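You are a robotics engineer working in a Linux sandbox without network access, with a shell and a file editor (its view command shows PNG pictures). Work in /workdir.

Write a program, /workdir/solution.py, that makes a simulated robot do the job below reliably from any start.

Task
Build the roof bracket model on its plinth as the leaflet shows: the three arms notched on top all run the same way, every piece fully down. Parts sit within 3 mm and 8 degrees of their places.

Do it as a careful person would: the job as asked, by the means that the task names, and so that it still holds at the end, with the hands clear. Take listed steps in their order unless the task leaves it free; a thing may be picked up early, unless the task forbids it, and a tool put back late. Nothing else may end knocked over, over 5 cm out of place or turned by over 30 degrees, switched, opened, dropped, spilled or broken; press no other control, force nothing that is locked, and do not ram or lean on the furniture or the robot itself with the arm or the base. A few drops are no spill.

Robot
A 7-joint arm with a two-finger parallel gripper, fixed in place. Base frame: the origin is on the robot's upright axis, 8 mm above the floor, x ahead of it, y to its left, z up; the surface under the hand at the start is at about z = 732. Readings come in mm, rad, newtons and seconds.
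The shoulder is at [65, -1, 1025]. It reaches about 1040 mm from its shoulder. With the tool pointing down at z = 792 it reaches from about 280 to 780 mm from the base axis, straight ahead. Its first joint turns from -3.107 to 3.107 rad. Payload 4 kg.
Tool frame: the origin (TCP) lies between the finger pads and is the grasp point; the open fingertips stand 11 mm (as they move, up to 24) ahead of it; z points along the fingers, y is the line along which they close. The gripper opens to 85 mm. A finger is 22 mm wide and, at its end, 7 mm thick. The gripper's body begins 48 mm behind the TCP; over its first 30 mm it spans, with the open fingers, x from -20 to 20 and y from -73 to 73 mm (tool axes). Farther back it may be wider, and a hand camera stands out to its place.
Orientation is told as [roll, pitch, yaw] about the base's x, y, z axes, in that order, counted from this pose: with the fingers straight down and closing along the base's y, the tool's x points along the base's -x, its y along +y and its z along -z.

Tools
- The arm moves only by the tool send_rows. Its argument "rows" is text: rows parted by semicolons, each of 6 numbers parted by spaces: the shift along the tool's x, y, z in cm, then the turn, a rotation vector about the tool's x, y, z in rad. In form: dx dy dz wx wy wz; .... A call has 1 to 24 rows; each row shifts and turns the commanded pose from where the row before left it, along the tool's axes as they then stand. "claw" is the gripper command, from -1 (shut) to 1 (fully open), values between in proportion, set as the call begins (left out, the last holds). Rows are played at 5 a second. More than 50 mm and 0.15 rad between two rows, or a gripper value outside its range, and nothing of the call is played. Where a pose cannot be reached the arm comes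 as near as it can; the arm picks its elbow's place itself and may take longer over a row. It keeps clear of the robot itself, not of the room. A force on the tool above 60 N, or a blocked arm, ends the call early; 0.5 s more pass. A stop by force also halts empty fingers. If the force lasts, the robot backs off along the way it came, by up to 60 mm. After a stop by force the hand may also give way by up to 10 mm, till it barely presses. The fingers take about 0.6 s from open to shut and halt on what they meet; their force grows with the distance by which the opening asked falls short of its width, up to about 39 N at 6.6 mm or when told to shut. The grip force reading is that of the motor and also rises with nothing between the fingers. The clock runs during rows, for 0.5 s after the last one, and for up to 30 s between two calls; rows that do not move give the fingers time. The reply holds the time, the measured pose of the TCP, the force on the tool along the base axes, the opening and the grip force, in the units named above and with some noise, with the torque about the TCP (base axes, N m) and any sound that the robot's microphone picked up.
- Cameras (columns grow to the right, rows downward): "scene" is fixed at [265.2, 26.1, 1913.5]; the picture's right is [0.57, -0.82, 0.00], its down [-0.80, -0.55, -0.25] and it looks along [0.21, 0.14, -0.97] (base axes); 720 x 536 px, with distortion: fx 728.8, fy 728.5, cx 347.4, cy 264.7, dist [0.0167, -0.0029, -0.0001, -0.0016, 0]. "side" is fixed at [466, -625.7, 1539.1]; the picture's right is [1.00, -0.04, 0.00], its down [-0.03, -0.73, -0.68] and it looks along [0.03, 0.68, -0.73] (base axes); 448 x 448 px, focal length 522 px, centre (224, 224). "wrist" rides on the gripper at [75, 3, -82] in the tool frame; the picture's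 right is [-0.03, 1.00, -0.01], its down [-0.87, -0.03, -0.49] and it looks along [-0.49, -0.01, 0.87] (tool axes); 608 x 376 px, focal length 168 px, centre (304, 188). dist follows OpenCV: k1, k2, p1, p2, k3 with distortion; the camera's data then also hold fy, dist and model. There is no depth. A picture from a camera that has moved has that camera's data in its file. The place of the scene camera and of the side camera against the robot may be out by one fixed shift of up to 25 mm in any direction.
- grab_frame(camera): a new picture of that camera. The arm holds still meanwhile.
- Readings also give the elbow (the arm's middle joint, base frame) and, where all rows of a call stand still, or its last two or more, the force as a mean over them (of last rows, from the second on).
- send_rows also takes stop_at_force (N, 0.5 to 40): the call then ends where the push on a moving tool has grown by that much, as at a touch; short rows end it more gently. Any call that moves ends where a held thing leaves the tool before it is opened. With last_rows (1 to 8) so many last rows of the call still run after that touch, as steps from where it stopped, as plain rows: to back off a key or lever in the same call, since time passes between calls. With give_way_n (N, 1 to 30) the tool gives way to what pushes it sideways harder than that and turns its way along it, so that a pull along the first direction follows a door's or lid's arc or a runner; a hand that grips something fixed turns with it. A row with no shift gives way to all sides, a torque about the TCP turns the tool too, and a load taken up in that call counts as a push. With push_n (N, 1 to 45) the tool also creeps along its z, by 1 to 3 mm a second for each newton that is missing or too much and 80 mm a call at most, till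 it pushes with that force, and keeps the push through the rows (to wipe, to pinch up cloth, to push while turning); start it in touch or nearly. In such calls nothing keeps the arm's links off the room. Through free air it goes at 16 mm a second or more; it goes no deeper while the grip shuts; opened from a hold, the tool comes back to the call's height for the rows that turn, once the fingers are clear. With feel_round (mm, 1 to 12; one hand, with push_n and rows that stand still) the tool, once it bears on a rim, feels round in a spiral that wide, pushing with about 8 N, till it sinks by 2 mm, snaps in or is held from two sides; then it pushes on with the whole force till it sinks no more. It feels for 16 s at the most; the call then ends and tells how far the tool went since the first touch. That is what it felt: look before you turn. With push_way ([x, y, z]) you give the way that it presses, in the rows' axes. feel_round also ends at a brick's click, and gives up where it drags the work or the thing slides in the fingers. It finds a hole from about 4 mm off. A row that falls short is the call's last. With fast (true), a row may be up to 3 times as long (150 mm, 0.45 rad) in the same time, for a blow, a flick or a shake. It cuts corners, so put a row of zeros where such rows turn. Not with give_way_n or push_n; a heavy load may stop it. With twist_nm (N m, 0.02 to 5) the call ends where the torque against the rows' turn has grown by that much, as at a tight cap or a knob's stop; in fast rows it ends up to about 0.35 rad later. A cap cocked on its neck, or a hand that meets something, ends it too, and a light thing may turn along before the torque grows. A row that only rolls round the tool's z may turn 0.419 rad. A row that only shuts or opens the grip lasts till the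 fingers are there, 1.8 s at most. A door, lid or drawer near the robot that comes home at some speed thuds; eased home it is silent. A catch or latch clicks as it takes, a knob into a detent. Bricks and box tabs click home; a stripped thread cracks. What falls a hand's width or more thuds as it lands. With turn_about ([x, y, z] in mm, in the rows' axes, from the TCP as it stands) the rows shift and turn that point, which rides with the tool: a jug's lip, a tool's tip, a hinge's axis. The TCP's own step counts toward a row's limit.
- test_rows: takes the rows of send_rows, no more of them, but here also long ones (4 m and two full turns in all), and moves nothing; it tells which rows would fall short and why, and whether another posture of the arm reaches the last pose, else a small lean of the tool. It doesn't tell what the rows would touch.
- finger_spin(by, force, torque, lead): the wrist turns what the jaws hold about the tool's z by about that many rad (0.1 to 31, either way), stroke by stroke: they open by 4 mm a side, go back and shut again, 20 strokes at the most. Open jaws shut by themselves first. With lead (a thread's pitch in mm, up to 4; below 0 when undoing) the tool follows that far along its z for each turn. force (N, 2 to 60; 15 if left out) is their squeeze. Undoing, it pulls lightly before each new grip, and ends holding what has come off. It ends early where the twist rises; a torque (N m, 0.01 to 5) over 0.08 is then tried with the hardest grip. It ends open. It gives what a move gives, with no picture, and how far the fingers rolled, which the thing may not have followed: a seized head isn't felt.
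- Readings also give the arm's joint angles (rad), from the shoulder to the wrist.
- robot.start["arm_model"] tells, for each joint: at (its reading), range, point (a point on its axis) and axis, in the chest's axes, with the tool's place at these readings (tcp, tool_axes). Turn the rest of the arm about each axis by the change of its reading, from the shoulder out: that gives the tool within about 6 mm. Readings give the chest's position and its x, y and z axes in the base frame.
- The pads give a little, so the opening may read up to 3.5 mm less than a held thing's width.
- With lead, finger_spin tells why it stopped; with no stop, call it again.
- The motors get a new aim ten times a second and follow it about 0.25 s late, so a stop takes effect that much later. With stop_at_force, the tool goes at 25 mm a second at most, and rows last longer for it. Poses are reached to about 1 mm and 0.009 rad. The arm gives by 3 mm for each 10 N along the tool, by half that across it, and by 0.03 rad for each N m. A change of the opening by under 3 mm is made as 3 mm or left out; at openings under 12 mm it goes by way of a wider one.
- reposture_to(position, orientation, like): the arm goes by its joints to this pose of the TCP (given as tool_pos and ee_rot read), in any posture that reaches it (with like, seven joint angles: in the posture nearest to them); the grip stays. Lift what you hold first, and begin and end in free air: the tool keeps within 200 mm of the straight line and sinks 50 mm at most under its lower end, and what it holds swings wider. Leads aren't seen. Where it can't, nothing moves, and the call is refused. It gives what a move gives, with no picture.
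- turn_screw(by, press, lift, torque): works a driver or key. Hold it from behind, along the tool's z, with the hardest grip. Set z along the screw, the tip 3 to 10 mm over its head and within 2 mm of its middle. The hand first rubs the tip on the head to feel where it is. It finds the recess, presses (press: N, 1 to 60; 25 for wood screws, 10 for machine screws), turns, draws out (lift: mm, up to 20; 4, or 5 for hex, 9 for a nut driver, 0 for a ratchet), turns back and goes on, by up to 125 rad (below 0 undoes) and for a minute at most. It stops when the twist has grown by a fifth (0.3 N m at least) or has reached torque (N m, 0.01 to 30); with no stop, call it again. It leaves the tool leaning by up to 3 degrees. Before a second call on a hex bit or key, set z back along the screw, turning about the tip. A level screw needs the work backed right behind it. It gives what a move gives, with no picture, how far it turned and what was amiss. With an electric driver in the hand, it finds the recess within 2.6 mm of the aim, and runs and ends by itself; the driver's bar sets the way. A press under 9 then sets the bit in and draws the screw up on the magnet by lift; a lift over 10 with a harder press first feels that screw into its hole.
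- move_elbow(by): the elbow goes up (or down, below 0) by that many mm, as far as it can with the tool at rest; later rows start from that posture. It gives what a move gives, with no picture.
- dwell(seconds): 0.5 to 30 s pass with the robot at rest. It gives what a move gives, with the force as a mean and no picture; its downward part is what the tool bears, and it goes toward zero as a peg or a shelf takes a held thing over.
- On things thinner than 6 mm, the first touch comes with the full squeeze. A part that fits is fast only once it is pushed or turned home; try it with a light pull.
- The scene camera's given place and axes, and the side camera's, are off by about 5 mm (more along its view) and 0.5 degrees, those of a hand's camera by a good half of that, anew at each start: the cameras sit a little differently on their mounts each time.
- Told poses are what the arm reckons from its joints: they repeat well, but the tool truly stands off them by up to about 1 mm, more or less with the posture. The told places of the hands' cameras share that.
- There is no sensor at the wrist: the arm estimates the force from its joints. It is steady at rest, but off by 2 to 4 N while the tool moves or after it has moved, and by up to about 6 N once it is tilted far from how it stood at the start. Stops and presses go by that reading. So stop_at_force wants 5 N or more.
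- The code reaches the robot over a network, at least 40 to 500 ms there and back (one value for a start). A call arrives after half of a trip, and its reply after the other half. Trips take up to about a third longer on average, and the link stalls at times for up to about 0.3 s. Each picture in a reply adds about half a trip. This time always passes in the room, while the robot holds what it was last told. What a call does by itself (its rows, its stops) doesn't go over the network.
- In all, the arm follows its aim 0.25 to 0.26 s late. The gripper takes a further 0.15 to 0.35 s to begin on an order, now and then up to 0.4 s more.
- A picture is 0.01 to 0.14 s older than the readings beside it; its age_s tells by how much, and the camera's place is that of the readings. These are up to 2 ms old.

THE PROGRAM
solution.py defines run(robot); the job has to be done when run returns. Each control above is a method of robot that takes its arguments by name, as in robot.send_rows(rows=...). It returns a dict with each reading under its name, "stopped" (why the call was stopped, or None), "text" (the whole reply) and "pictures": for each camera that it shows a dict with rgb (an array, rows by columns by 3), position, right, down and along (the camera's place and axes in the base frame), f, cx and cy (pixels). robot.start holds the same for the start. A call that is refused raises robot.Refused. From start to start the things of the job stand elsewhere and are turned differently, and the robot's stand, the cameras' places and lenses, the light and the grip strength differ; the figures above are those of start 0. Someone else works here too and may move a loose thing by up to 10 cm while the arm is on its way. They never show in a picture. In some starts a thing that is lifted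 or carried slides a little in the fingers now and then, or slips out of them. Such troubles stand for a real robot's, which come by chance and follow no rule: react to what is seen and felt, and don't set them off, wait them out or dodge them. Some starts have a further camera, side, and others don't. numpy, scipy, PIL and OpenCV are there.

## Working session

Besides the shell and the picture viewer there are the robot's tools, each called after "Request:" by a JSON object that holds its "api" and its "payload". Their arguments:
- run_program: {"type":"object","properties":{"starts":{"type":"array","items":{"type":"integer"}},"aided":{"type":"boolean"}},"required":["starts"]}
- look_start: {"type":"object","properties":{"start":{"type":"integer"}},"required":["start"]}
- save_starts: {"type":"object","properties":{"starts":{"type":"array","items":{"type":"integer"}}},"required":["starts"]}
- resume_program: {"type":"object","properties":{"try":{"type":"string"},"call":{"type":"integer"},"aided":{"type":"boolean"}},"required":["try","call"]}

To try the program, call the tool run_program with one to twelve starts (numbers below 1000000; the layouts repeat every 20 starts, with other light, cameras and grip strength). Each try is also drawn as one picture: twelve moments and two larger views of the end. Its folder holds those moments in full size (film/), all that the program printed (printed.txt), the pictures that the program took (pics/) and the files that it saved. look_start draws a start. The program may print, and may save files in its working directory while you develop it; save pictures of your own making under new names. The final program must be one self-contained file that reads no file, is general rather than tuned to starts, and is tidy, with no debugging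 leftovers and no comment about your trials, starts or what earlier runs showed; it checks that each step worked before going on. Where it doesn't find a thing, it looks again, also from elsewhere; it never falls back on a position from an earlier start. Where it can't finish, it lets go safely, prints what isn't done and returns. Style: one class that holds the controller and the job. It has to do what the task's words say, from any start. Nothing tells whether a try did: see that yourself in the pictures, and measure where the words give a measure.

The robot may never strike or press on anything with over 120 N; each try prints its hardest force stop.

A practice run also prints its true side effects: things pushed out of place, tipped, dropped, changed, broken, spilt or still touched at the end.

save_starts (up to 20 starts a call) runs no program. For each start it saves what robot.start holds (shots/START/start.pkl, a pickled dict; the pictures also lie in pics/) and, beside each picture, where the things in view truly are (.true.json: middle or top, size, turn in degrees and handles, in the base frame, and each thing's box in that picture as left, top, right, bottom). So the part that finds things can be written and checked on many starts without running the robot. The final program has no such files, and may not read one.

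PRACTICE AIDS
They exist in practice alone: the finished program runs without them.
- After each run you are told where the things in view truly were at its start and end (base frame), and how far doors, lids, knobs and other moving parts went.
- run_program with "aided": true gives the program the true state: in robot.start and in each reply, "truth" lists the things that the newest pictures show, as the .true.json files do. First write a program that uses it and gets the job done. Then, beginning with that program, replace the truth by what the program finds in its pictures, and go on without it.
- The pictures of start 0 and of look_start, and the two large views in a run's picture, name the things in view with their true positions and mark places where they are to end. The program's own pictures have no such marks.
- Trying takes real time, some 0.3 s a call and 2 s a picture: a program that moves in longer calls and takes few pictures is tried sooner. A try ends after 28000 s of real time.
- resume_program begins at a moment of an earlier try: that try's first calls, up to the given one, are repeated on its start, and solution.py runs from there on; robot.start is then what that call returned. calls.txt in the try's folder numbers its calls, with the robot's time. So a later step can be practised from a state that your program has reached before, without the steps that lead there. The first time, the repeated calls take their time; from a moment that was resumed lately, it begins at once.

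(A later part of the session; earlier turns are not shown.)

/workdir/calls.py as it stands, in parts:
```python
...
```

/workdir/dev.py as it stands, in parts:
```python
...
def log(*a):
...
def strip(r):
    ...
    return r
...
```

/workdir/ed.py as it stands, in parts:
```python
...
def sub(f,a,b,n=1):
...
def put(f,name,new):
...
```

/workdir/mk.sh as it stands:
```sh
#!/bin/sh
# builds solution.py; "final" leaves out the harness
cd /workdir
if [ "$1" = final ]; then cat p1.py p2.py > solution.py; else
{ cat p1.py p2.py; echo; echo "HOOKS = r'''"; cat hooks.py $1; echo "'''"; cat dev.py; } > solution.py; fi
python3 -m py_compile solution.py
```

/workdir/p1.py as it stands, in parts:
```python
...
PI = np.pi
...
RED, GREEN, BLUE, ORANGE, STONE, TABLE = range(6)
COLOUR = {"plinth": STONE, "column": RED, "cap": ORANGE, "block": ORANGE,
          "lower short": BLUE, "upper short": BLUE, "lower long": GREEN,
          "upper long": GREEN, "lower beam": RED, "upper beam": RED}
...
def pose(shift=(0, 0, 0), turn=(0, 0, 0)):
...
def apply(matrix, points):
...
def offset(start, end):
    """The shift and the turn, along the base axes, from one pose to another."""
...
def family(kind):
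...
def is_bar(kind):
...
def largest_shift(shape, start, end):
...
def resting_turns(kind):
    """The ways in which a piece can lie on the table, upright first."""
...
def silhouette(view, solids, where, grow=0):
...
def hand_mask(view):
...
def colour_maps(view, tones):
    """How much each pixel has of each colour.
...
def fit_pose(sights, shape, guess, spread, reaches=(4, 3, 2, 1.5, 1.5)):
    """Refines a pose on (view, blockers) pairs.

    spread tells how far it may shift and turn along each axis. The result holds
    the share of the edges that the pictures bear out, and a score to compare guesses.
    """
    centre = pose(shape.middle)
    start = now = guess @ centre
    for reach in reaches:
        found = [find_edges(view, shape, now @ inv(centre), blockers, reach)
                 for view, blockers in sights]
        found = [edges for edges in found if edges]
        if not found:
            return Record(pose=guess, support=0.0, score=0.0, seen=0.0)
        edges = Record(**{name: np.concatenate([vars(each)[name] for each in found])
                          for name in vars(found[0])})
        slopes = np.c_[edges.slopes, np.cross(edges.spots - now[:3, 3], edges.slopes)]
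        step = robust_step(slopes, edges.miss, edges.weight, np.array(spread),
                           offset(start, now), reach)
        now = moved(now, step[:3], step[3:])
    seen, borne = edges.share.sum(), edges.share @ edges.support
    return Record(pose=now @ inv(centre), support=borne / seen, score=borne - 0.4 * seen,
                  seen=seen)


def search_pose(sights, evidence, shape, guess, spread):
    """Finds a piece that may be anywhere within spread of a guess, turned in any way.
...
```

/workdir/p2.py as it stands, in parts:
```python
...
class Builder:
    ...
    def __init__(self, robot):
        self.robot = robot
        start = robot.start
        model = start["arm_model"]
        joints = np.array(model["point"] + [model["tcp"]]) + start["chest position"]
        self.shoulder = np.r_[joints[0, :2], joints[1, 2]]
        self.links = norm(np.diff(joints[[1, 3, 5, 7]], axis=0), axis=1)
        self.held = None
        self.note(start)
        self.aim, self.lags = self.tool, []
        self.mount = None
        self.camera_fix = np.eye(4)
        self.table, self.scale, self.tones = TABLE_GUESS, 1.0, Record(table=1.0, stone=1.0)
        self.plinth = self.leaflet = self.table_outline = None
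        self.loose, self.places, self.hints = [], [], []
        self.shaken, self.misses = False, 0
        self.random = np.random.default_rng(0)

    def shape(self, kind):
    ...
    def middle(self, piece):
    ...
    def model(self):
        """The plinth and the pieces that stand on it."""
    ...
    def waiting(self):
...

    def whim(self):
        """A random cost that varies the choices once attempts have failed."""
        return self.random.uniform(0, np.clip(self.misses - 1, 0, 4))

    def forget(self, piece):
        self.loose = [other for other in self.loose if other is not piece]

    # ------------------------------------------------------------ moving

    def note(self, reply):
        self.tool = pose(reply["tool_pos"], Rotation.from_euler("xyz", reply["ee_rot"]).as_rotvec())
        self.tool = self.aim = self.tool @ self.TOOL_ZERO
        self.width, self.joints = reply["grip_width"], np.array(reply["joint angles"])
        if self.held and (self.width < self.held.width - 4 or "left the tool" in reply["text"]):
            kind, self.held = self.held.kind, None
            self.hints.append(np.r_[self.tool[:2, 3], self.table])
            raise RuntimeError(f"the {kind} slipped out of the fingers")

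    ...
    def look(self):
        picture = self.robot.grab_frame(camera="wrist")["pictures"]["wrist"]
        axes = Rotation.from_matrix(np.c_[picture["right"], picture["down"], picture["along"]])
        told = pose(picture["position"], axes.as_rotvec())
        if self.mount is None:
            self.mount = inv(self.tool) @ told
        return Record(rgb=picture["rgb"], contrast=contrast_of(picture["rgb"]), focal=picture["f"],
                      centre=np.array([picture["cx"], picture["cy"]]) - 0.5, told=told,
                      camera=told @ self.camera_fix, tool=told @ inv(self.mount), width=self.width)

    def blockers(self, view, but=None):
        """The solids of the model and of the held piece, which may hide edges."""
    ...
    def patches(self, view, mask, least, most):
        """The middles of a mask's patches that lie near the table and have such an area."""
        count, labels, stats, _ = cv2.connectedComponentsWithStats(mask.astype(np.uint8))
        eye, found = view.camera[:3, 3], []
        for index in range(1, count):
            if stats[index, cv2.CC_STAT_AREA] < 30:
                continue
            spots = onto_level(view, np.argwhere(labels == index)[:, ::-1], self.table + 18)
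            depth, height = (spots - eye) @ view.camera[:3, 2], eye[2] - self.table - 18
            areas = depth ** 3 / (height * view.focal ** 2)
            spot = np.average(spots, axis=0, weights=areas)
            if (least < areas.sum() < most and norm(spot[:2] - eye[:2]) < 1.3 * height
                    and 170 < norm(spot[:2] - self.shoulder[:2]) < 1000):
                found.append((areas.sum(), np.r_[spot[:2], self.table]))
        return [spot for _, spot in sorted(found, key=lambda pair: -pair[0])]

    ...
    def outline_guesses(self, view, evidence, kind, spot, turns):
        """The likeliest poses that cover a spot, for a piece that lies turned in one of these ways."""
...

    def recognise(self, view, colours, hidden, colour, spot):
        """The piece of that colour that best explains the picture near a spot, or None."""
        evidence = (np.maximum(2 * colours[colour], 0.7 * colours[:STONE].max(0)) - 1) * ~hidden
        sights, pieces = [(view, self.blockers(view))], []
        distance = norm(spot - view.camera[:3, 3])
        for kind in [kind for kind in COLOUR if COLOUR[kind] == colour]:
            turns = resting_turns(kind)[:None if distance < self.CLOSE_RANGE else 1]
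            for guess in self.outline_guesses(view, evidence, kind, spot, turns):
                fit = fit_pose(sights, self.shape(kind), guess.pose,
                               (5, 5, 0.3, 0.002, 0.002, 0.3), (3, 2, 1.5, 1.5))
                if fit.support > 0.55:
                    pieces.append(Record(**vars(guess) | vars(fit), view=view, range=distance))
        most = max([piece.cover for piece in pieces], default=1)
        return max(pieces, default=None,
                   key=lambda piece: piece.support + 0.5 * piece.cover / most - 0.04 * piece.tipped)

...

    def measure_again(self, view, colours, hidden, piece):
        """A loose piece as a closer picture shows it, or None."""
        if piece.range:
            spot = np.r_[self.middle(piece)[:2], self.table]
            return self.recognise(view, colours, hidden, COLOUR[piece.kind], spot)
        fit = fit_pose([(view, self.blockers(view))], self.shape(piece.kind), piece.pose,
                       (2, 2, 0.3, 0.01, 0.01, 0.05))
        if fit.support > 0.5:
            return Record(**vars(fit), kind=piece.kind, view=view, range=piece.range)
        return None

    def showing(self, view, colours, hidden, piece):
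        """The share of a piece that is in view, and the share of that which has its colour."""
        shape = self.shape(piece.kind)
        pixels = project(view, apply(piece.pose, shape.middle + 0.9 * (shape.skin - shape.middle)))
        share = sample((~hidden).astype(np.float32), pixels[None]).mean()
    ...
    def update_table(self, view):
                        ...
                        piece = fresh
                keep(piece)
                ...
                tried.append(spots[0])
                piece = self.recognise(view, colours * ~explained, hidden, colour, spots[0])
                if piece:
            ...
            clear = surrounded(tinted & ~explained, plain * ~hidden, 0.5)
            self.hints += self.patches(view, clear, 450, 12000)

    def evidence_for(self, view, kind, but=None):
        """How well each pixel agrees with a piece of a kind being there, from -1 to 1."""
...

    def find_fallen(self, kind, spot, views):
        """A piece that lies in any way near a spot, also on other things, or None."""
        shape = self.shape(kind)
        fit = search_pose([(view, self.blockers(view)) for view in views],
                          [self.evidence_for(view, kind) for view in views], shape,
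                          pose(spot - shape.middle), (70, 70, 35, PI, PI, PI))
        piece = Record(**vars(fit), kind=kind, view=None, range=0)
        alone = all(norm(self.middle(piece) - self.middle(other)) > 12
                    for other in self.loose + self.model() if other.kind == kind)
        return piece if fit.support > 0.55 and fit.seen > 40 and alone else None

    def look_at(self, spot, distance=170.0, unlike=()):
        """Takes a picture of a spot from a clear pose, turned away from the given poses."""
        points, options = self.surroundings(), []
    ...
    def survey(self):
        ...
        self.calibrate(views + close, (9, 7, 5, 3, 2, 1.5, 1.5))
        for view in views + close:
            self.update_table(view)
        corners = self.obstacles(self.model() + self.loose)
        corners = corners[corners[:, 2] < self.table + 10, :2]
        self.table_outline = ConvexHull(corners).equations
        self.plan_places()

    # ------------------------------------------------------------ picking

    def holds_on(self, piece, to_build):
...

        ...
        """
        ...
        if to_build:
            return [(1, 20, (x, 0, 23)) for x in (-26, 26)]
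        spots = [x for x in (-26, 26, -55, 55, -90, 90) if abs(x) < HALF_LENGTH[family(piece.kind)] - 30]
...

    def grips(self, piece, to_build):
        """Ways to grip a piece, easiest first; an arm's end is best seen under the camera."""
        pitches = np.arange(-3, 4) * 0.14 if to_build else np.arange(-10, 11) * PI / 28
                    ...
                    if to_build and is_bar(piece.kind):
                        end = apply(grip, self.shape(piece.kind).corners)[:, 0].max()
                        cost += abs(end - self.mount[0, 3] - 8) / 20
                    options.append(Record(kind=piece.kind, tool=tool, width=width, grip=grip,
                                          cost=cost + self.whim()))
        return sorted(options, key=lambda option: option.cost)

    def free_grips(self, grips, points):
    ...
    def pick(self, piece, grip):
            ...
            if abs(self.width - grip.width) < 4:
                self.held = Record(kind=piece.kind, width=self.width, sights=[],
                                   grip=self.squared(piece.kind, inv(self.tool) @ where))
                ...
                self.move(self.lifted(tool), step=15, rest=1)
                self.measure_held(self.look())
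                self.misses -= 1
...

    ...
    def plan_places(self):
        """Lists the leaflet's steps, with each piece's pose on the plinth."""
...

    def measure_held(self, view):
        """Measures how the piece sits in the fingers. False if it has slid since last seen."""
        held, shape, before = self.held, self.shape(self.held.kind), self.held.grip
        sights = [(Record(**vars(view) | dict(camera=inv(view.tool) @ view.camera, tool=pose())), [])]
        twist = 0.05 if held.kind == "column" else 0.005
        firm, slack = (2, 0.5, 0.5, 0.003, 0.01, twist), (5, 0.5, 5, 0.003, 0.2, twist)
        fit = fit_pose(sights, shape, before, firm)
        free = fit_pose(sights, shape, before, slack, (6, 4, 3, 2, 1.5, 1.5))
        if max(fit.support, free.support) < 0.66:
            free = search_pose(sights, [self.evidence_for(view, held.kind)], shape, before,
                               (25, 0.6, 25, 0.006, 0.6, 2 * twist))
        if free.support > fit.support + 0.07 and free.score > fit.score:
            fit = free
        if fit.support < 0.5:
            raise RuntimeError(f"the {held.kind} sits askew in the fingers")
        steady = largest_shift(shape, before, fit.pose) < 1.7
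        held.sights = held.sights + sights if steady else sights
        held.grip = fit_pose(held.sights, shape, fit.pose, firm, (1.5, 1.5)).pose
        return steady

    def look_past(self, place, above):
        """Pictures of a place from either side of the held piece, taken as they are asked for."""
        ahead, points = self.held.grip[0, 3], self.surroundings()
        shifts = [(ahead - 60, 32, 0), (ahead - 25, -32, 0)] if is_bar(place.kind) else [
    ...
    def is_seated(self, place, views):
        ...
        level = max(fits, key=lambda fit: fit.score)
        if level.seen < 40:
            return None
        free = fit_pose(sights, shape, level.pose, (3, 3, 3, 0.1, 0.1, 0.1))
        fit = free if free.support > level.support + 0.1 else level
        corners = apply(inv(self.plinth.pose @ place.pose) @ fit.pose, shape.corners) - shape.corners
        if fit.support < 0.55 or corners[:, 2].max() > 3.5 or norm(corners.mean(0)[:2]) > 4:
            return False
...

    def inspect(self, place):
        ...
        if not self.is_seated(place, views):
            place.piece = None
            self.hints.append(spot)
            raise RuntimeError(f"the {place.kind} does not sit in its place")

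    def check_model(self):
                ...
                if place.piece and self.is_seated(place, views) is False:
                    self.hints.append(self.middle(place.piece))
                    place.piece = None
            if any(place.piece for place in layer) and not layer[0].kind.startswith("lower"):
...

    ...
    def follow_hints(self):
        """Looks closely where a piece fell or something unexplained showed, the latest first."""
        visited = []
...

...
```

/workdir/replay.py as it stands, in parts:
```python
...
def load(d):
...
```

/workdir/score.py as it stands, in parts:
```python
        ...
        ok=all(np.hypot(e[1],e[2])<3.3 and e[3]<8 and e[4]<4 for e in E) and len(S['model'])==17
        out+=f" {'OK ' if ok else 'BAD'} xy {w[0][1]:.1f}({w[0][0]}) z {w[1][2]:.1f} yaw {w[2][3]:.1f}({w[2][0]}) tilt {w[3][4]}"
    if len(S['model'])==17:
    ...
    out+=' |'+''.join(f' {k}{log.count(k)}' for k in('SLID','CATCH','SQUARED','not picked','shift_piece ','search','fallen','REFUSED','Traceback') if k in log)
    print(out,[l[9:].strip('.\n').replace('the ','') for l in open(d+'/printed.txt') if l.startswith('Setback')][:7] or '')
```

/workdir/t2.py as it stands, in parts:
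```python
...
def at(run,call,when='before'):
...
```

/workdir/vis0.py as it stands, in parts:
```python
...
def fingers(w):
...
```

```bash
cat /tmp/bash_jobs.1000/808ee0cac69b/stdout | cut -c1-900
```

```text
0 0 built 16 calls 540;1 0 built 16 calls 499;2 0 built 16 calls 466;3 0 built 16 calls 463;4 0 built 16 calls 480;5 0 built 16 calls 503;6 0 built 16 calls 484;7 0 built 16 calls 481;8 0 built 16 calls 490;9 0 built 16 calls 513;10 0 built 16 calls 506;11 0 built 16 calls 463;12 0 built 15 calls 791 HIT lower beam@502 HIT lower beam@505 HIT lower beam@508 HIT lower beam@511 HIT lower beam@514 HIT lower beam@517 HIT lower beam@520 HIT lower beam@523 HIT lower beam@526;13 0 built 16 calls 470;14 0 built 16 calls 506;15 0 built 5 calls 399 DROP154@291;16 0 built 16 calls 498;17 0 built 16 calls 461;18 0 built 16 calls 519;19 0 built 16 calls 504;s00_start0 t723 c540 n16 OK  xy 0.2(block) z -0.2 yaw 1.1(block) tilt 0 top 0.1/-0.0 | not picked1 shift_piece 2 search3 
s00_start4 t646 c480 n16 OK  xy 0.2(lower long) z 0.1 yaw 1.7(block) tilt 0 top 0.0/-0.0 | SQUARED2 
s00_start8 t667 c490 n16 OK  xy 0.2(block) z -0.1 yaw 1.1(block) tilt 0 top 0.0/-0.1 | not picked1 shift_piece 1 
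s00_start9 t705 c513 n16 OK  xy 0.2(block) z 0.1 yaw 1.4(block) tilt 0 top 0.1/-0.0 | SLID1 not picked2 shift_piece 2 search1 
s00_start10 t692 c506 n16 OK  xy 0.2(block) z -0.2 yaw 1.1(block) tilt 0 top 0.1/-0.0 | not picked1 shift_piece 2 
s00_start12 t1119 c791 n15 BAD xy 0.2(upper long) z 0.1 yaw 1.5(block) tilt 0 | CATCH42 not picked11 shift_piece 14 search1 fallen1 ['upper beam does not go down', 'upper beam does not go down', 'upper beam does not sit in its place', "hand can't get at upper beam", "hand can't get at upper beam", "hand can't get at upper beam",
s00_start15 t585 c399 n5 BAD xy 529.5(lower beam) z -192.0 yaw 89.6(block) tilt 0 | SLID7 shift_piece 27 search1 fallen4 ["block can't be lined up as it is held", 'block does not sit in its place', "hand can't get at block", "hand can't get at block", "hand can't get at block", "hand can't get at block", "hand can't get at block
s00_start16 t694 c498 n16 OK  xy 0.2(block) z -0.2 yaw 1.5(block) tilt 0 top 0.0/-0.0 | SLID1 not picked3 shift_piece 3 
```

```bash
cd /workdir && grep -m1 -B22 "CATCH" runs/s00_start12/log.txt | grep -v STOP | cut -c1-170; echo; grep -m1 -B14 -A12 "can't be lined" runs/s00_start15/log.txt | cut -c1-170
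```

```text
[477 643s] shift_piece lower beam(559.2,535.9,776.6 y52.4 t180.0)
[477 643s]  pick lower beam(559.2,535.9,776.6 y52.4 t180.0) lower beam(542.2,513.8,794.1 y52.4 t180.0)
[480 645s]  not picked
[480 645s] pick upper beam(526.8,493.8,746.9 y52.4 t0.0) upper beam(540.7,511.8,789.6 y52.4 t164.0)
[491 658s]  held [-0.45 0.04 -0.07 | 0.00 -0.06 -0.02] T?
[491 658s] picked w 21.42 exp 21.43 grip [-0.46 0.04 -0.11 | 0.00 -0.06 -0.02] q3 0
[491 658s] put_on list1
[491 658s]  line_up list1
[493 664s]   held [-0.53 0.02 -0.01 | 0.00 -0.05 -0.01] T?
[495 665s]   held [0.05 -0.02 0.11 | 0.00 0.05 0.01] T?
[495 665s]   bearers [-0.08 -0.08 0.00 | -0.00 -0.00 -0.04] [0.07 0.01 0.00 | 0.00 -0.00 -0.07] [0.05 0.01 0.00 | 0.00 0.00 0.01] [0.03 -0.04 -0.00 | 0.00 0.00 -0.01] [-0
[499 671s]   held [-0.29 0.00 -0.01 | 0.00 0.01 0.00] T[lower roof  [-0.3, 0.0, 21.0] y-0.0 t0]
[499 671s]   bearers [-0.02 0.02 0.04 | -0.00 -0.00 -0.02] [0.02 -0.01 0.00 | 0.00 -0.00 -0.07] [-0.02 -0.02 0.03 | -0.00 0.00 0.02] [-0.02 0.01 0.02 | 0.00 0.00 0.03] [0
[527 709s]  CATCH CATCH CATCH CATCH CATCH CATCH CATCH CATCH CATCH  upper beam

[200 272s]   bearers [-0.01 -0.01 -0.02 | -0.00 -0.00 -0.01] [0.00 0.01 0.06 | 0.00 -0.00 0.00]
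[202 275s]  settled True 5 [-0.01 0.02 -0.04 | -0.00 -0.00 0.00]
[203 277s]  at release [-48.75 -0.02 141.46 | -0.00 0.00 -0.00] T[small beari [-0.1, -0.1, 0.1] y0.0 t0]
[207 280s]  inspected [-0.26 0.09 -0.02 | 0.00 -0.00 -0.40] nominal z 137.11 T[small beari [0.1, 0.1, 0.2] y-0.0 t0]
[207 280s] pick block(521.2,229.0,742.0 y165.9 t0.0) block(521.2,229.0,771.9 y-14.1 t180.0)
[218 295s]  held [0.06 -0.09 0.01 | -0.00 -0.09 0.01] T[small beari [-0.1, 0.0, 0.1] y0.0 t0]
[218 295s] picked w 32.45 exp 32.5 grip [0.04 -0.09 0.07 | -0.00 -0.09 0.01] q3 0
[218 295s] put_on list3
[218 295s]  line_up list3
[220 299s]   SLID [11.13 -0.31 -6.17 | 0.25 -30.60 -0.39] T[small beari [-3.7, -4.4, -7.6] y-0.5 t0]
[222 301s]   SLID [-0.81 0.16 6.79 | -0.02 2.76 -0.01] T[small beari [-0.6, -0.5, -2.6] y-0.4 t31]
[224 302s]   SLID [1.01 -0.32 -6.47 | 0.04 -2.32 0.05] T[small beari [-1.3, -0.8, -9.1] y-0.3 t28]
[226 304s]   SLID [-1.93 0.52 7.38 | -0.01 6.91 0.59] T[small beari [-0.3, -0.3, -1.8] y0.3 t30]
[228 305s]   SLID [4.27 0.38 -15.05 | -0.19 -7.91 -0.16] T[small beari [-1.7, -3.0, -17.0] y0.1 t23]
[228 305s]   !! line_up the block can't be lined up as it is held
[228 305s]  !! put_on the block can't be lined up as it is held
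[228 305s] check_model
[228 305s]  look_at [493. 431. 890.] 220 list0
[230 307s]  look_at [493. 431. 890.] 220 list1
[232 310s]  look_at [493. 431. 890.] 220 list2
[234 313s] set_down
[237 323s]  at release [-104.39 -178.94 -8.02 | -0.00 -0.00 -121.53] T[small beari [0.8, -0.8, -17.3] y0.0 t31]
[240 326s]  look_at [576.4 241.4 752.9]
[242 328s] shift_piece block(572.0,251.1,752.3 y-67.4 t61.9)
[242 328s]  pick block(572.0,251.1,752.3 y-67.4 t61.9) block(576.8,239.5,774.6 y-67.5 t180.0)
[254 347s]   held [-0.10 0.11 0.08 | -0.01 -0.03 -0.01] T[small beari [0.0, 0.1, 0.1] y-0.0 t62]
[254 347s]  picked w 32.45 exp 32.5 grip [-0.07 0.11 0.02 | -0.01 -0.03 -0.01] q3 0
```

```bash
cd /workdir && grep -m1 -A22 "does not sit" runs/s00_start15/log.txt | grep -v look_at | cut -c1-170; grep -m1 -A22 "does not sit" runs/s00_start12/log.txt | grep -v look_at | cut -c1-170; python3 calls.py s00_start12 501 502 | cut -c1-150; grep -h -B2 "not picked" runs/s00_start{0,8,9,10,16}/log.txt | grep "pick " | cut -c1-90; grep -h "SLID\|search" runs/s00_start{0,9,16}/log.txt | cut -c1-150
```

```text
[298 410s]  !! put_on the block does not sit in its place
[298 410s] check_model
[304 420s] search
[311 433s]  fallen block [511.91, 812.87, 762.03] None
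[317 446s]  fallen block [882.79, 332.35, 762.03] None
[323 456s]  fallen block [814.94, 437.84, 762.03] None
[329 467s]  fallen block [521.72, 470.4, 890.05] ('block(507.6,453.5,845.8 y145.8 t66.6)', np.float64(0.56), 'T[large cap b [8.2, 14.7, 3.8] y1.8 t0]')
[329 467s] shift_piece block(507.6,453.5,845.8 y145.8 t66.6)
[743 1024s]  !! put_on the upper beam does not sit in its place
[743 1024s] check_model
[750 1040s] search
[758 1061s]  fallen upper beam [465.7, 299.83, 766.95] ('upper beam(548.5,248.7,747.0 y149.0 t0.1)', np.float64(0.95), 'T[upper roof  [0.1, -0.1, 0.1] y-0.1 t0]')
[758 1061s] shift_piece upper beam(548.5,248.7,747.0 y149.0 t0.1)
[758 1061s]  !! shift_piece the hand can't get at the upper beam
[758 1061s] check_model
[764 1070s] shift_piece upper beam(548.5,248.7,747.0 y149.0 t0.1)
[764 1070s]  !! shift_piece the hand can't get at the upper beam
[764 1070s] check_model
[771 1085s] shift_piece upper beam(548.5,248.7,747.0 y149.0 t0.1)
501 send_ 3 {'stop_at_force': 7} 674.0000000000069 [565.5, 238.6, 1008.1] [0, 0, 0] 21.419999999999998  [('upper roof ', 573, 234, 980, -30, 0)]
502 send_ 10 {'stop_at_force': 8} 675.400000000007 [565.5, 238.6, 1005.9] [0, 0, 0] 21.419999999999998 force [('upper roof ', 573, 234, 978, -30, 0)]
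[245 315s] pick lower long(252.9,339.0,732.0 y53.0 t0.0) lower long(267.8,358.8,770.4 y53.
[458 615s] pick upper beam(280.3,285.6,741.0 y108.0 t0.0) upper beam(289.5,257.3,780.8 y-7
[477 652s] pick upper beam(337.6,-462.0,732.9 y167.2 t0.0) upper beam(362.6,-467.6,772.2 y
[480 658s]  pick lower beam(339.4,-462.4,760.3 y167.2 t180.0) lower beam(364.4,-468.0,777.
[33 42s] pick column(345.0,200.8,736.0 y82.2 t0.0) column(345.0,200.8,781.2 y-7.8 t180.0)
[430 592s]  pick upper beam(696.7,174.4,759.9 y112.5 t180.0) upper beam(707.4,148.5,777.4 
[460 629s] pick upper beam(259.6,754.7,730.0 y49.8 t0.0) upper beam(239.9,731.4,772.3 y-13
[464 638s]  pick lower beam(259.2,753.9,760.0 y49.8 t180.0) lower beam(238.5,729.4,778.8 y
[248 319s] search
[443 587s] search
[475 633s] search
[430 583s] search
[495 678s]  SLID [1.85 0.06 0.13 | -0.00 0.06 -0.03] T[upper roof  [0.0, 0.0, -0.0] y-0.0 t0]
[422 580s]   SLID [-3.56 0.00 0.06 | -0.00 0.05 0.02] T[lower roof  [-0.1, -0.1, 0.0] y0.0 t11]
```

```bash
cd /workdir && python3 ov.py s00_start12 3 0.85 476 483 491
```

```text
(no output)
```

View /workdir/v/a.png

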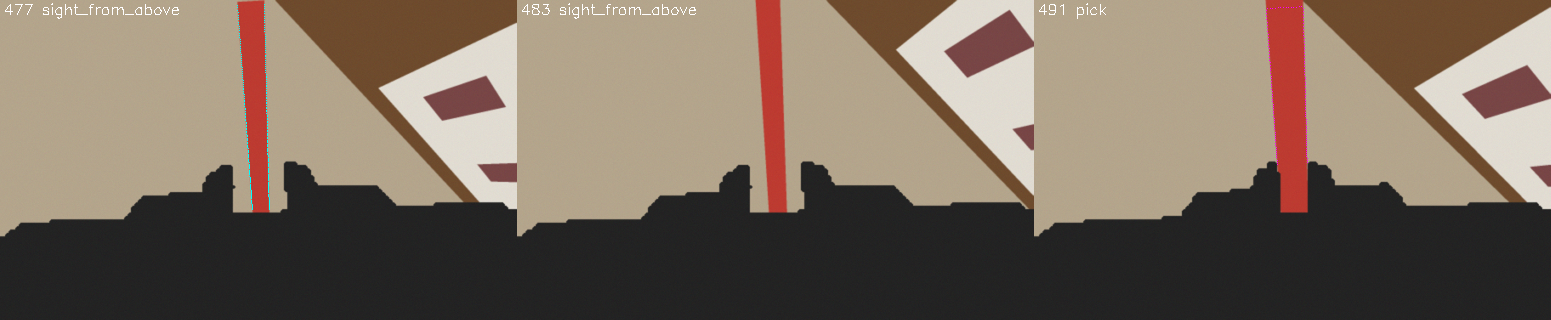

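```bash
cd /workdir && python3 - <<'E'
from ed import *
sub('p1.py','''    seen, borne = edges.share.sum(), edges.share @ edges.support
    return Record(pose=now @ inv(centre), support=borne / seen, score=borne - 0.4 * seen,
                  seen=seen)''','''    seen = edges.share.sum()
    crosswise = edges.share * (edges.slopes @ now[:3, 0] / norm(edges.slopes, axis=1)) ** 2
    support = (0.65 * edges.share @ edges.support / seen
               + 0.35 * (crosswise @ edges.support + 0.8) / (crosswise.sum() + 2))
    return Record(pose=now @ inv(centre), support=support, score=(support - 0.4) * seen, seen=seen)''')
sub('p1.py','''    the share of the edges that the pictures bear out, and a score to compare guesses.
''','''    the share of the edges that the pictures bear out, in which an arm's few crosswise
    edges count for more, and a score to compare guesses.
''')
E
cat > /tmp/a.py <<'E'
import sys;sys.path.insert(0,'.')
from t2 import *
from collections import defaultdict
for run in sys.argv[1:]:
    d,rec=load(run);D=defaultdict(list)
    for L in rec['looks']:
        if L['who'][1] in('line_up','look_past') and L['after']['held']:
            b,v,_=at(run,L['call'],'after');P=v.tool@b.held.grip;k='held '+family(b.held.kind);sh=b.shape(b.held.kind);bl=[]
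        elif L['who'][1]=='inspect':
            b,v,_=at(run,L['call'],'after');p=min(b.model(),key=lambda p:norm(b.middle(p)-v.tool[:3,3])+40*abs((inv(v.tool)@p.pose)[1,0])*is_bar(p.kind));P=p.pose;k='insp '+family(p.kind);sh=b.shape(p.kind);bl=b.blockers(v,p)
        else:continue
        D[k].append([fit_pose([(v,bl)],sh,P@pose((x,0,0)),(1,1,.5,.003,.003,.01),(2,1.5)).support for x in(0,7)])
    print(run,*[f"{k}:{min(x[0] for x in X):.2f}/{np.median(X,0)[0]:.2f}/w{max(x[1] for x in X):.2f}" for k,X in sorted(D.items())])
E
python3 /tmp/a.py 016_start1 016_start2 016_start4
```

```text
016_start1 held beam:0.90/0.90/w0.54 held block:0.76/0.81/w0.29 held cap:0.81/0.81/w0.31 held column:0.85/0.85/w0.08 held long:0.75/0.91/w0.67 held short:0.79/0.84/w0.57 insp beam:0.82/0.83/w0.53 insp block:0.76/0.81/w0.53 insp cap:0.85/0.85/w0.32 insp column:0.92/0.92/w0.32 insp long:0.79/0.85/w0.50 insp short:0.82/0.86/w0.50
016_start2 held beam:0.82/0.84/w0.48 held block:0.55/0.71/w0.24 held cap:0.59/0.59/w0.17 held column:0.77/0.77/w0.16 held long:0.84/0.86/w0.52 held short:0.64/0.79/w0.54 insp beam:0.80/0.81/w0.47 insp block:0.67/0.75/w0.47 insp cap:0.81/0.81/w0.27 insp column:0.90/0.90/w0.23 insp long:0.72/0.74/w0.47 insp short:0.78/0.80/w0.44
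016_start4 held beam:0.66/0.79/w0.66 held block:0.67/0.72/w0.48 held cap:0.12/0.45/w0.49 held column:0.83/0.83/w0.13 held long:0.85/0.86/w0.38 held short:0.85/0.86/w0.49 insp beam:0.77/0.80/w0.54 insp block:0.72/0.77/w0.52 insp cap:0.83/0.83/w0.29 insp column:0.80/0.80/w0.25 insp long:0.76/0.77/w0.55 insp short:0.81/0.84/w0.56
```

```bash
cd /workdir && python3 - <<'E'
from ed import *
f='p2.py'
put(f,'measure_held','''
    def measure_held(self, view):
        """Measures how the piece sits in the fingers. False if it has slid since last seen."""
        held, shape, before = self.held, self.shape(self.held.kind), self.held.grip
        evidence = self.evidence_for(view, held.kind)
        view = Record(**vars(view) | dict(camera=inv(view.tool) @ view.camera, tool=pose()))
        sights, area = [(view, [])], abs(evidence[silhouette(view, shape.solids, before)]).sum()
        twist = 0.05 if held.kind == "column" else 0.005
        firm, slack = (2, 0.5, 0.5, 0.003, 0.01, twist), (5, 0.5, 5, 0.003, 0.2, twist)
        fits = [fit_pose(sights, shape, before, firm),
                fit_pose(sights, shape, before, slack, (6, 4, 3, 2, 1.5, 1.5))]
        if max(fit.support for fit in fits) < 0.7:
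            fits.append(search_pose(sights, [evidence], shape, before,
                                    (25, 0.6, 25, 0.006, 0.6, 2 * twist)))
        fit = max(fits, key=lambda fit: fit.support + 0.1 * (fit is fits[0])
                  + evidence[silhouette(view, shape.solids, fit.pose)].sum() / (area + 1))
        if fit.support < 0.42:
            raise RuntimeError(f"the {held.kind} sits askew in the fingers")
        steady = largest_shift(shape, before, fit.pose) < 1.7
        held.sights = held.sights + sights if steady else sights
        held.grip = fit_pose(held.sights, shape, fit.pose, firm, (1.5, 1.5)).pose
        return steady
''')
sub(f,'''            return [(1, 20, (x, 0, 23)) for x in (-26, 26)]''','''            out = 34 if family(piece.kind) == "beam" else 26
            return [(1, 20, (x, 0, 23)) for x in (-out, out)]''')
sub(f,'''                        end = apply(grip, self.shape(piece.kind).corners)[:, 0].max()
                        cost += abs(end - self.mount[0, 3] - 8) / 20
                    options.append(Record(kind=piece.kind, tool=tool, width=width, grip=grip,
                                          cost=cost + self.whim()))
        return sorted(options, key=lambda option: option.cost)
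''','''                        cost += self.end_cost(piece.kind, grip)
                    if cost < np.inf:
                        options.append(Record(kind=piece.kind, tool=tool, width=width, grip=grip,
                                              cost=cost + self.whim()))
        return sorted(options, key=lambda option: option.cost)

    def end_cost(self, kind, grip):
        """How poorly the camera sees a held arm's end, the only mark along an upper arm."""
        high = self.shape(kind).high
        end = max(apply(grip, [high * (1, 0, 1), high * (-1, 0, 1)]), key=lambda spot: spot[0])
        _, down, along = apply(inv(self.mount), end)
        if "upper" in kind and -down > 0.94 * self.half_view * along:
            return np.inf
        return abs(end[0] - self.mount[0, 3] - 8) / 20
''')
sub(f,'''"""Ways to grip a piece, easiest first; an arm's end is best seen under the camera."""''','''"""Ways to grip a piece where it lies, easiest first."""''')
sub(f,'''            self.mount = inv(self.tool) @ told
''','''            self.mount, self.half_view = inv(self.tool) @ told, picture["cy"] / picture["f"]
''')
sub(f,"        self.mount = None\n","        self.mount = self.half_view = None\n")
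sub(f,"self.shaken, self.misses = False, 0","self.shaken, self.misses, self.fallen = False, 0, None")
sub(f,'''            self.hints.append(np.r_[self.tool[:2, 3], self.table])
''','''            self.lose(kind, np.r_[self.tool[:2, 3], self.table])
''')
sub(f,'''    # ------------------------------------------------------------ moving
''','''    def lose(self, kind, spot):
        """Notes that a piece fell near a spot and may now lie in any way."""
        self.fallen = kind
        self.hints.append(spot)

    # ------------------------------------------------------------ moving
''')
sub(f,'''            place.piece = None
            self.hints.append(spot)
''','''            place.piece = None
            self.lose(place.kind, spot)
''')
sub(f,"                    self.hints.append(self.middle(place.piece))\n","                    self.lose(place.kind, self.middle(place.piece))\n")
sub(f,"self.hints += self.patches(view, clear, 450, 12000)","self.hints[:0] = self.patches(view, clear, 450, 12000)")
sub(f,"Looks closely where a piece fell or something unexplained showed, the latest first.","Looks closely where a piece fell, then where something unexplained showed.")
put(f,'recognise','''
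    def recognise(self, view, colours, hidden, colour, spot, fallen):
        """The piece of that colour that best explains the picture near a spot, or None.

        An overturned beam looks like its partner, so only one that fell may be overturned.
        """
        evidence = (np.maximum(2 * colours[colour], 0.7 * colours[:STONE].max(0)) - 1) * ~hidden
        sights, pieces = [(view, self.blockers(view))], []
        distance = norm(spot - view.camera[:3, 3])
        for kind in dict.fromkeys(place.kind for place in self.waiting()):
            turns = resting_turns(kind)[:None if distance < self.CLOSE_RANGE else 1]
            if "beam" in kind and kind != fallen:
                turns = [] if "beam" in fallen else turns[:2]
            if COLOUR[kind] != colour:
                continue
            for guess in self.outline_guesses(view, evidence, kind, spot, turns):
                fit = fit_pose(sights, self.shape(kind), guess.pose,
                               (5, 5, 0.3, 0.002, 0.002, 0.3), (3, 2, 1.5, 1.5))
                if fit.support > 0.55:
                    pieces.append(Record(**vars(guess) | vars(fit), view=view, range=distance))
        most = max([piece.cover for piece in pieces], default=1)
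        return max(pieces, default=None,
                   key=lambda piece: piece.support + 0.5 * piece.cover / most - 0.04 * piece.tipped)
''')
sub(f,"False, 0, None","False, 0, \"\"")
put(f,'measure_again','''
    def measure_again(self, view, colours, hidden, piece):
        """A loose piece as a closer picture shows it, or None."""
        spot = np.r_[self.middle(piece)[:2], self.table]
        fit = fit_pose([(view, self.blockers(view))], self.shape(piece.kind), piece.pose,
                       (3, 3, 0.3, 0.002, 0.002, 0.1))
        same = Record(**vars(fit), kind=piece.kind, view=view,
                      range=min(piece.range, norm(spot - view.camera[:3, 3])))
        if piece.range:
            fallen = self.fallen if piece.kind == self.fallen else ""
            fresh = self.recognise(view, colours, hidden, COLOUR[piece.kind], spot, fallen)
            if fresh and fresh.support > same.support + 0.03:
                return fresh
        return same if same.support > 0.55 else None
''')
sub(f,"piece = self.recognise(view, colours * ~explained, hidden, colour, spots[0])","piece = self.recognise(view, colours * ~explained, hidden, colour, spots[0],\n                                       self.fallen)")
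sub(f,'''        self.table_outline = ConvexHull(corners).equations
        self.plan_places()
''','''        self.table_outline = ConvexHull(corners).equations
''')
sub(f,'''        for view in views + close:
''','''        self.plan_places()
        for view in views + close:
''')
put(f,'find_fallen','''
    def find_fallen(self, kind, spot, views):
        """A piece that lies in any way near a spot, also on other things, or None."""
        shape, evidence = self.shape(kind), [self.evidence_for(view, kind) for view in views]
        fit = search_pose([(view, self.blockers(view)) for view in views], evidence, shape,
                          pose(spot - shape.middle), (70, 70, 35, PI, PI, PI))
        unexplained = max((image[silhouette(view, shape.solids, fit.pose)] > 0.5).sum()
                          / (silhouette(view, shape.solids, fit.pose).sum() + 1)
                          for view, image in zip(views, evidence))
        if fit.support > 0.58 and fit.seen > 40 and unexplained > 0.3:
            return Record(**vars(fit), kind=kind, view=None, range=0)
        return None
''')
sub(f,"and 170 < norm(spot[:2] - self.shoulder[:2]) < 1000","and 170 < norm(spot[:2] - self.shoulder[:2]) < 960")
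E
./mk.sh; cat > batch.sh <<'E'
#!/bin/sh
# batch.sh seed slip layouts...
s=$1;p=$2;shift;shift
echo "$@" | tr ' ' '\n' | xargs -P2 -I{} python3 sim.py {} $s $p 2>&1 | sort -n | cut -c1-250
E
chmod +x batch.sh; ./batch.sh 0 0 12 15 9 16; python3 score.py s00 | grep "start\(12\|15\|9\|16\) " | cut -c1-250
```

```text
9 0 built 16 calls 503
12 0 built 16 calls 507
15 0 built 7 calls 1454 DROP159@297
16 0 built 16 calls 487
s00_start9 t686 c503 n16 OK  xy 0.2(block) z 0.1 yaw 1.4(block) tilt 0 top 0.1/-0.0 | not picked1 shift_piece 1 search1 
s00_start12 t701 c507 n16 OK  xy 0.2(lower beam) z 0.1 yaw 1.2(block) tilt 0 top 0.0/-0.0 | SQUARED1 shift_piece 1 search1 
s00_start15 t2161 c1454 n7 BAD xy 529.5(lower beam) z -192.0 yaw 89.6(block) tilt 0 | SLID9 shift_piece 3 search28 fallen35 ["block can't be lined up as it is held", 'block is not where it was', "a block can't be found", "a block can't be found", "a 
s00_start16 t677 c487 n16 OK  xy 0.3(block) z -0.2 yaw 1.5(block) tilt 0 top 0.0/-0.0 | shift_piece 1 
```

```bash
cd /workdir && grep -m1 -B3 -A3 "SLID" runs/s00_start15/log.txt | cut -c1-150;  grep -m1 -B12 "not where" runs/s00_start15/log.txt | cut -c1-150; c=$(grep -m1 SLID runs/s00_start15/log.txt | sed 's/\[\([0-9]*\).*/\1/'); python3 ov.py s00_start15 3 3 crop=230,110,390,260 $((c-2)) $c $((c+2))
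```

```text
[218 295s] picked w 32.45 exp 32.5 grip [0.03 -0.09 0.04 | -0.00 -0.10 0.02] q3 0
[218 295s] put_on list3
[218 295s]  line_up list3
[220 299s]   SLID [10.93 -0.43 -5.87 | 0.20 -30.55 -0.29] T[small beari [-3.7, -4.1, -7.2] y-0.4 t0]
[222 301s]   SLID [-0.78 0.26 6.81 | -0.01 2.43 -0.01] T[small beari [-0.7, -0.4, -2.2] y-0.2 t31]
[224 302s]   SLID [0.89 -0.26 -5.45 | 0.02 -2.05 0.02] T[small beari [-1.2, -0.7, -7.7] y-0.2 t28]
[226 303s]   SLID [-0.43 0.30 4.51 | -0.01 1.23 -0.03] T[small beari [-0.6, -0.6, -3.2] y-0.2 t30]
[346 472s]   held [-0.01 0.00 -0.01 | -0.00 0.01 0.02] T[small beari [0.0, 0.1, 0.1] y0.1 t0]
[346 472s]   bearers [0.04 -0.00 -0.00 | -0.00 -0.00 -0.00] [-0.01 0.01 -0.00 | -0.00 0.00 -0.01]
[348 475s]  settled True 5 [-0.02 0.01 0.04 | -0.00 0.00 0.00]
[349 477s]  at release [-0.01 48.77 141.48 | -0.00 -0.00 -90.00] T[small beari [0.0, 0.1, 0.2] y0.1 t0]
[353 480s]  inspected [-0.10 0.09 -0.01 | -0.00 0.00 0.31] nominal z 137.11 T[small beari [0.1, 0.0, 0.2] y-0.0 t0]
[353 480s] pick lower long(237.0,670.3,742.0 y45.0 t0.0) lower long(253.9,687.3,782.8 y45.0 t172.0)
[364 495s]  held [0.00 0.02 -0.10 | -0.00 -0.11 0.04] T[lower long  [-0.1, -0.1, -0.0] y0.0 t0]
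[364 495s] picked w 20.28 exp 20.31 grip [0.02 0.02 -0.06 | -0.00 -0.11 0.04] q3 0
[364 495s] put_on list1
[364 495s]  line_up list1
[366 500s]   held [0.04 -0.01 -0.13 | 0.00 -0.09 0.01] T[lower long  [-0.0, -0.1, -0.1] y0.0 t0]
[368 501s]   held [0.02 -0.00 -0.03 | 0.00 -0.03 0.00] T[lower long  [-0.0, -0.1, -0.1] y0.0 t0]
[368 501s]   !! line_up the block is not where it was
```

View /workdir/v/a.png

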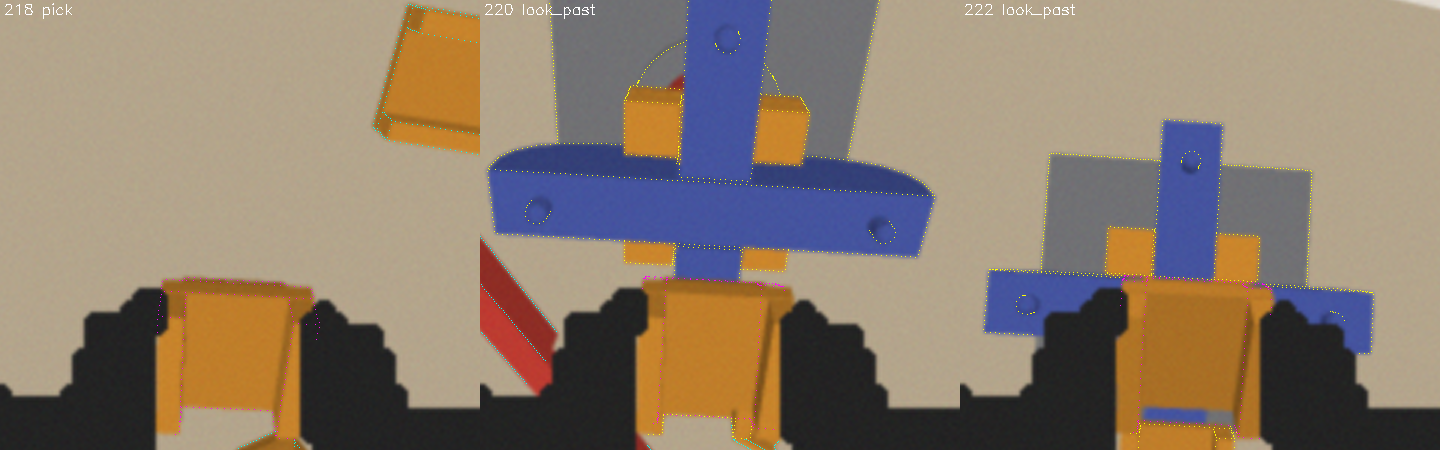

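```bash
cd /workdir && awk -F'[[ ]' '$2>=286 && $2<=312' runs/s00_start15/log.txt | cut -c1-170 | head -16;  python3 ov.py s00_start15 3 2 crop=180,80,440,280 294 301 305
```

```text
[287 394s]   held [-0.04 -0.05 -0.34 | 0.01 0.03 -0.02] T[small beari [-0.6, -1.5, -16.9] y-0.5 t30]
[289 395s]   held [-0.04 -0.10 -0.05 | -0.00 0.14 0.01] T[small beari [-0.6, -1.5, -17.0] y-0.5 t30]
[289 395s]   bearers [-0.16 -0.06 -0.25 | -0.00 0.00 -0.01] [-0.07 0.29 -0.11 | 0.00 0.00 0.02]
[293 401s]   held [-0.04 -0.17 -0.04 | -0.00 0.16 0.02] T[small beari [-0.4, -1.5, -17.0] y-0.5 t30]
[293 401s]   bearers [0.04 -0.03 -0.23 | -0.00 0.00 0.01] [-0.01 -0.01 0.05 | -0.00 0.00 0.01]
[295 403s]  settled True 5 [0.04 0.05 0.00 | -0.00 -0.00 -0.00]
[296 405s]  at release [48.73 0.03 141.44 | -0.00 0.00 0.00] T[small beari [-0.4, -1.5, -17.0] y-0.5 t30]
[300 408s]  inspected [0.95 -0.92 -0.01 | 0.00 0.00 -0.02] nominal z 137.11 T?
[300 408s] pick block(412.9,227.6,742.0 y112.5 t0.0) block(412.9,227.6,771.8 y112.5 t180.0)
[311 423s]  held [-0.02 0.07 0.06 | -0.00 0.09 -0.00] T[small beari [-0.0, -0.1, 0.1] y-0.0 t0]
[311 423s] picked w 32.45 exp 32.5 grip [-0.00 0.07 0.10 | -0.00 0.09 -0.00] q3 0
[311 423s] put_on list2
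[311 423s]  line_up list2
```

View /workdir/v/a.png

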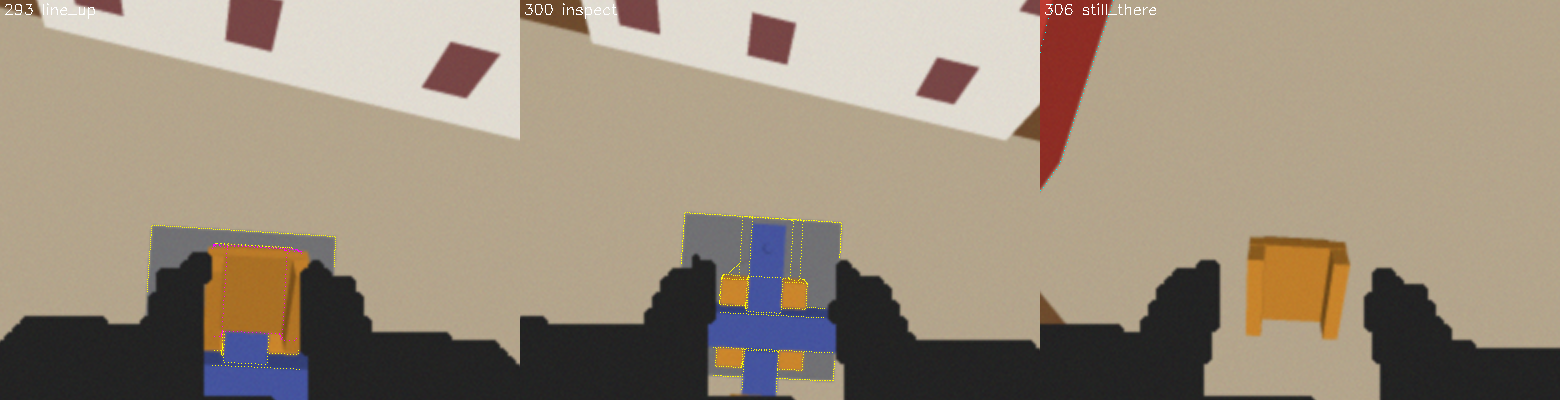

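```bash
cd /workdir && python3 - <<'E'
from ed import *
f='p2.py'
sub(f,'''        if max(fit.support for fit in fits) < 0.7:
''','''        if max(fit.support for fit in fits) < held.support - 0.1:
''')
sub(f,'''        fit = max(fits, key=lambda fit: fit.support + 0.1 * (fit is fits[0])
                  + evidence[silhouette(view, shape.solids, fit.pose)].sum() / (area + 1))
''','''
        def merit(fit):
            cover = evidence[silhouette(view, shape.solids, fit.pose)].sum() / (area + 1)
            doubt = 0.08 * (fit is not fits[0]) + 0.4 * abs(offset(before, fit.pose)[4])
            return fit.support + cover - doubt

        fit = max(fits, key=merit)
''')
sub(f,'''        held.sights = held.sights + sights if steady else sights
''','''        held.sights, held.support = held.sights + sights if steady else sights, fit.support
''')
sub(f,"width=self.width, sights=[],","width=self.width, sights=[], support=0.75,")
sub(f,'''        if level.seen < 40:
            return None
''','''        if level.seen < 40:
            return None
        if max(self.showing(view, colour_maps(view, self.tones), hand_mask(view), piece)[1]
               for view in views) < 0.4:
            return False
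''')
E
./mk.sh; ./batch.sh 0 0 15 &  ./batch.sh 1 0.3 0 1 2 3 ; wait; python3 score.py s01 | cut -c1-330
```

```text
15 0 built 16 calls 500
0 1 built 8 calls 485 slip short 1.6P@99 slip  long 1.6@440
1 1 built 10 calls 637 slip  long 1.6@46 slip olumn 0.0@111 slip short 1.6@210 slip block 1.1@324 slip block 1.1@512 slip block 1.1@533 slip block 3.1@558
2 1 built 10 calls 688 slip short 0.0P@101 slip short 0.0@136 slip short 0.0@159 slip short 1.6@205 slip block 1.6@290 slip block 0.0@311 slip block 1.1@381 slip block 1.6@562 slip block 3.1@607
3 1 built 8 calls 553 slip cap 3.1@72 slip short 0.0P@162 slip short 0.0@208 slip block 1.1@359
s01_start0 t705 c485 n8 BAD xy 506.7(lower beam) z -179.7 yaw 89.0(lower beam) tilt 0 | SLID3 SQUARED2 not picked8 shift_piece 5 search9 fallen2 ['lower short slipped out of fingers', 'there is no free spot for lower short', 'lower long slipped out of fingers']
s01_start1 t940 c637 n10 BAD xy 543.7(lower beam) z -193.2 yaw 1.7(block) tilt 0 | SLID3 SQUARED2 not picked3 shift_piece 33 search5 ['upper long slipped out of fingers', 'column slipped out of fingers', 'upper short slipped out of fingers', 'block slipped out of fingers', 'block slipped out of fingers', 'block slipped out of fi
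s01_start2 t1025 c688 n10 BAD xy 416.9(lower beam) z -197.3 yaw 56.0(lower beam) tilt 0 | SLID1 SQUARED1 not picked4 shift_piece 33 search6 fallen6 ['lower short slipped out of fingers', 'lower short slipped out of fingers', 'lower short slipped out of fingers', 'upper short slipped out of fingers', 'block slipped out of fingers
s01_start3 t797 c553 n8 BAD xy 450.3(upper long) z -204.1 yaw 86.0(lower beam) tilt 0 | not picked2 shift_piece 5 search10 fallen2 ['cap slipped out of fingers', 'lower short slipped out of fingers', 'lower short slipped out of fingers', 'block slipped out of fingers']
```

```bash
cd /workdir && python3 - <<'E'
from ed import *
sub('score.py',"""[l[9:].strip('.\\n').replace('the ','') for l in open(d+'/printed.txt') if l.startswith('Setback')][:7] or '')""","""f"slips{log.count('left the tool')}"*('left the tool' in log),list(dict.fromkeys(l[9:].strip('.\\n').replace('the ','') for l in open(d+'/printed.txt') if l.startswith('S') and 'slipped' not in l))[:7] or '')""")
sub('score.py',"""        out+=f" {'OK ' if ok else 'BAD'} xy""","""        out+=' BAD' if len(S['model'])<17 else f" {'OK ' if ok else 'BAD'} xy""")
E
cat > lg.sh <<'E'
#!/bin/sh
# lg.sh RUN from to : brief log
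awk -F'[[ ]' -v a=$2 -v b=$3 '$2>=a && $2<=b' runs/$1/log.txt | grep -v "look_at\|  held \|bearers\|line_up list\|put_on list\|settled\|picked w\|!! put_on\|!! shift_piece the.*slipped" | sed 's/ T\[.*//; s/ [0-9]*s\]/]/' | cut -c1-${4:-110} | uniq -f1 | head -${5:-30}
E
chmod +x lg.sh; ./lg.sh s01_start0 100 215;  tail -4 runs/s01_start0/log.txt runs/s01_start3/log.txt | cut -c1-150; ./lg.sh s01_start1 555 600 110 6
```

```text
[105] search
[111] shift_piece lower short(517.3,100.7,741.4 y-156.2 t90.0)
[111]  pick lower short(517.3,100.7,741.4 y-156.2 t90.0) lower short(547.9,120.1,774.9 y23.8 t149.4)
[115]  not picked
[115] search
[122]  fallen lower short [510.61, 115.95, 752.03] ('lower short(510.1,101.6,763.6 y-156.2 t90.1)', np.float64
[122]  fallen upper short [510.61, 115.95, 752.03] ('upper short(510.1,101.6,763.6 y-156.2 t90.0)', np.float64
[122] shift_piece lower short(510.1,101.6,763.6 y-156.2 t90.1)
[122]  pick lower short(510.1,101.6,763.6 y-156.2 t90.1) lower short(542.5,118.2,798.2 y23.7 t146.2)
[133]   SLID [0.06 0.00 3.24 | -0.02 0.14 -0.01]
[133]  set_down
[133]   !! set_down there is no free spot for the lower short
[133]  !! shift_piece there is no free spot for the lower short
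[133] check_model
[140] set_down
[143]  STOP force [599.5, 308.0, 772.1] [0, 0, 0]
[143]  at release [153.60 115.52 9.38 | 69.98 68.18 68.18]
[148] shift_piece lower short(574.4,335.0,741.4 y112.3 t90.0)
[148]  pick lower short(574.4,335.0,741.4 y112.3 t90.0) lower short(576.6,364.7,768.8 y112.3 t173.6)
[160]   SLID [-0.14 -1.19 3.03 | -0.01 -0.41 0.84]
[160]  set_down
[163]   STOP force [577.2, 400.3, 768.6] [0, 0, 0]
[166]   SQUARED
[171] pick lower short(572.6,366.8,732.0 y44.3 t0.0) lower short(553.1,347.8,771.4 y44.3 t172.0)
[194]  STOP force [456.1, 155.9, 873.1] [0, 0, 0]
[194]  at release [-0.04 0.01 101.72 | 0.00 0.00 0.00]
[198]  inspected [0.01 0.00 -0.02 | -0.00 0.00 0.05] nominal z 101.77
[198] pick upper short(523.1,-52.2,732.0 y49.0 t0.0) upper short(506.8,-70.9,770.5 y49.0 t180.0)
[557]  set_down
[558]   STOP the held thing left the tool [391.5, -359.8, 848.7] [0, 0, 0]
[558]   !! set_down the block slipped out of the fingers
[558] check_model
[564] search
[570] shift_piece block(398.4,-400.2,769.0 y148.4 t180.0)tail: option used in invalid context -- 4
```

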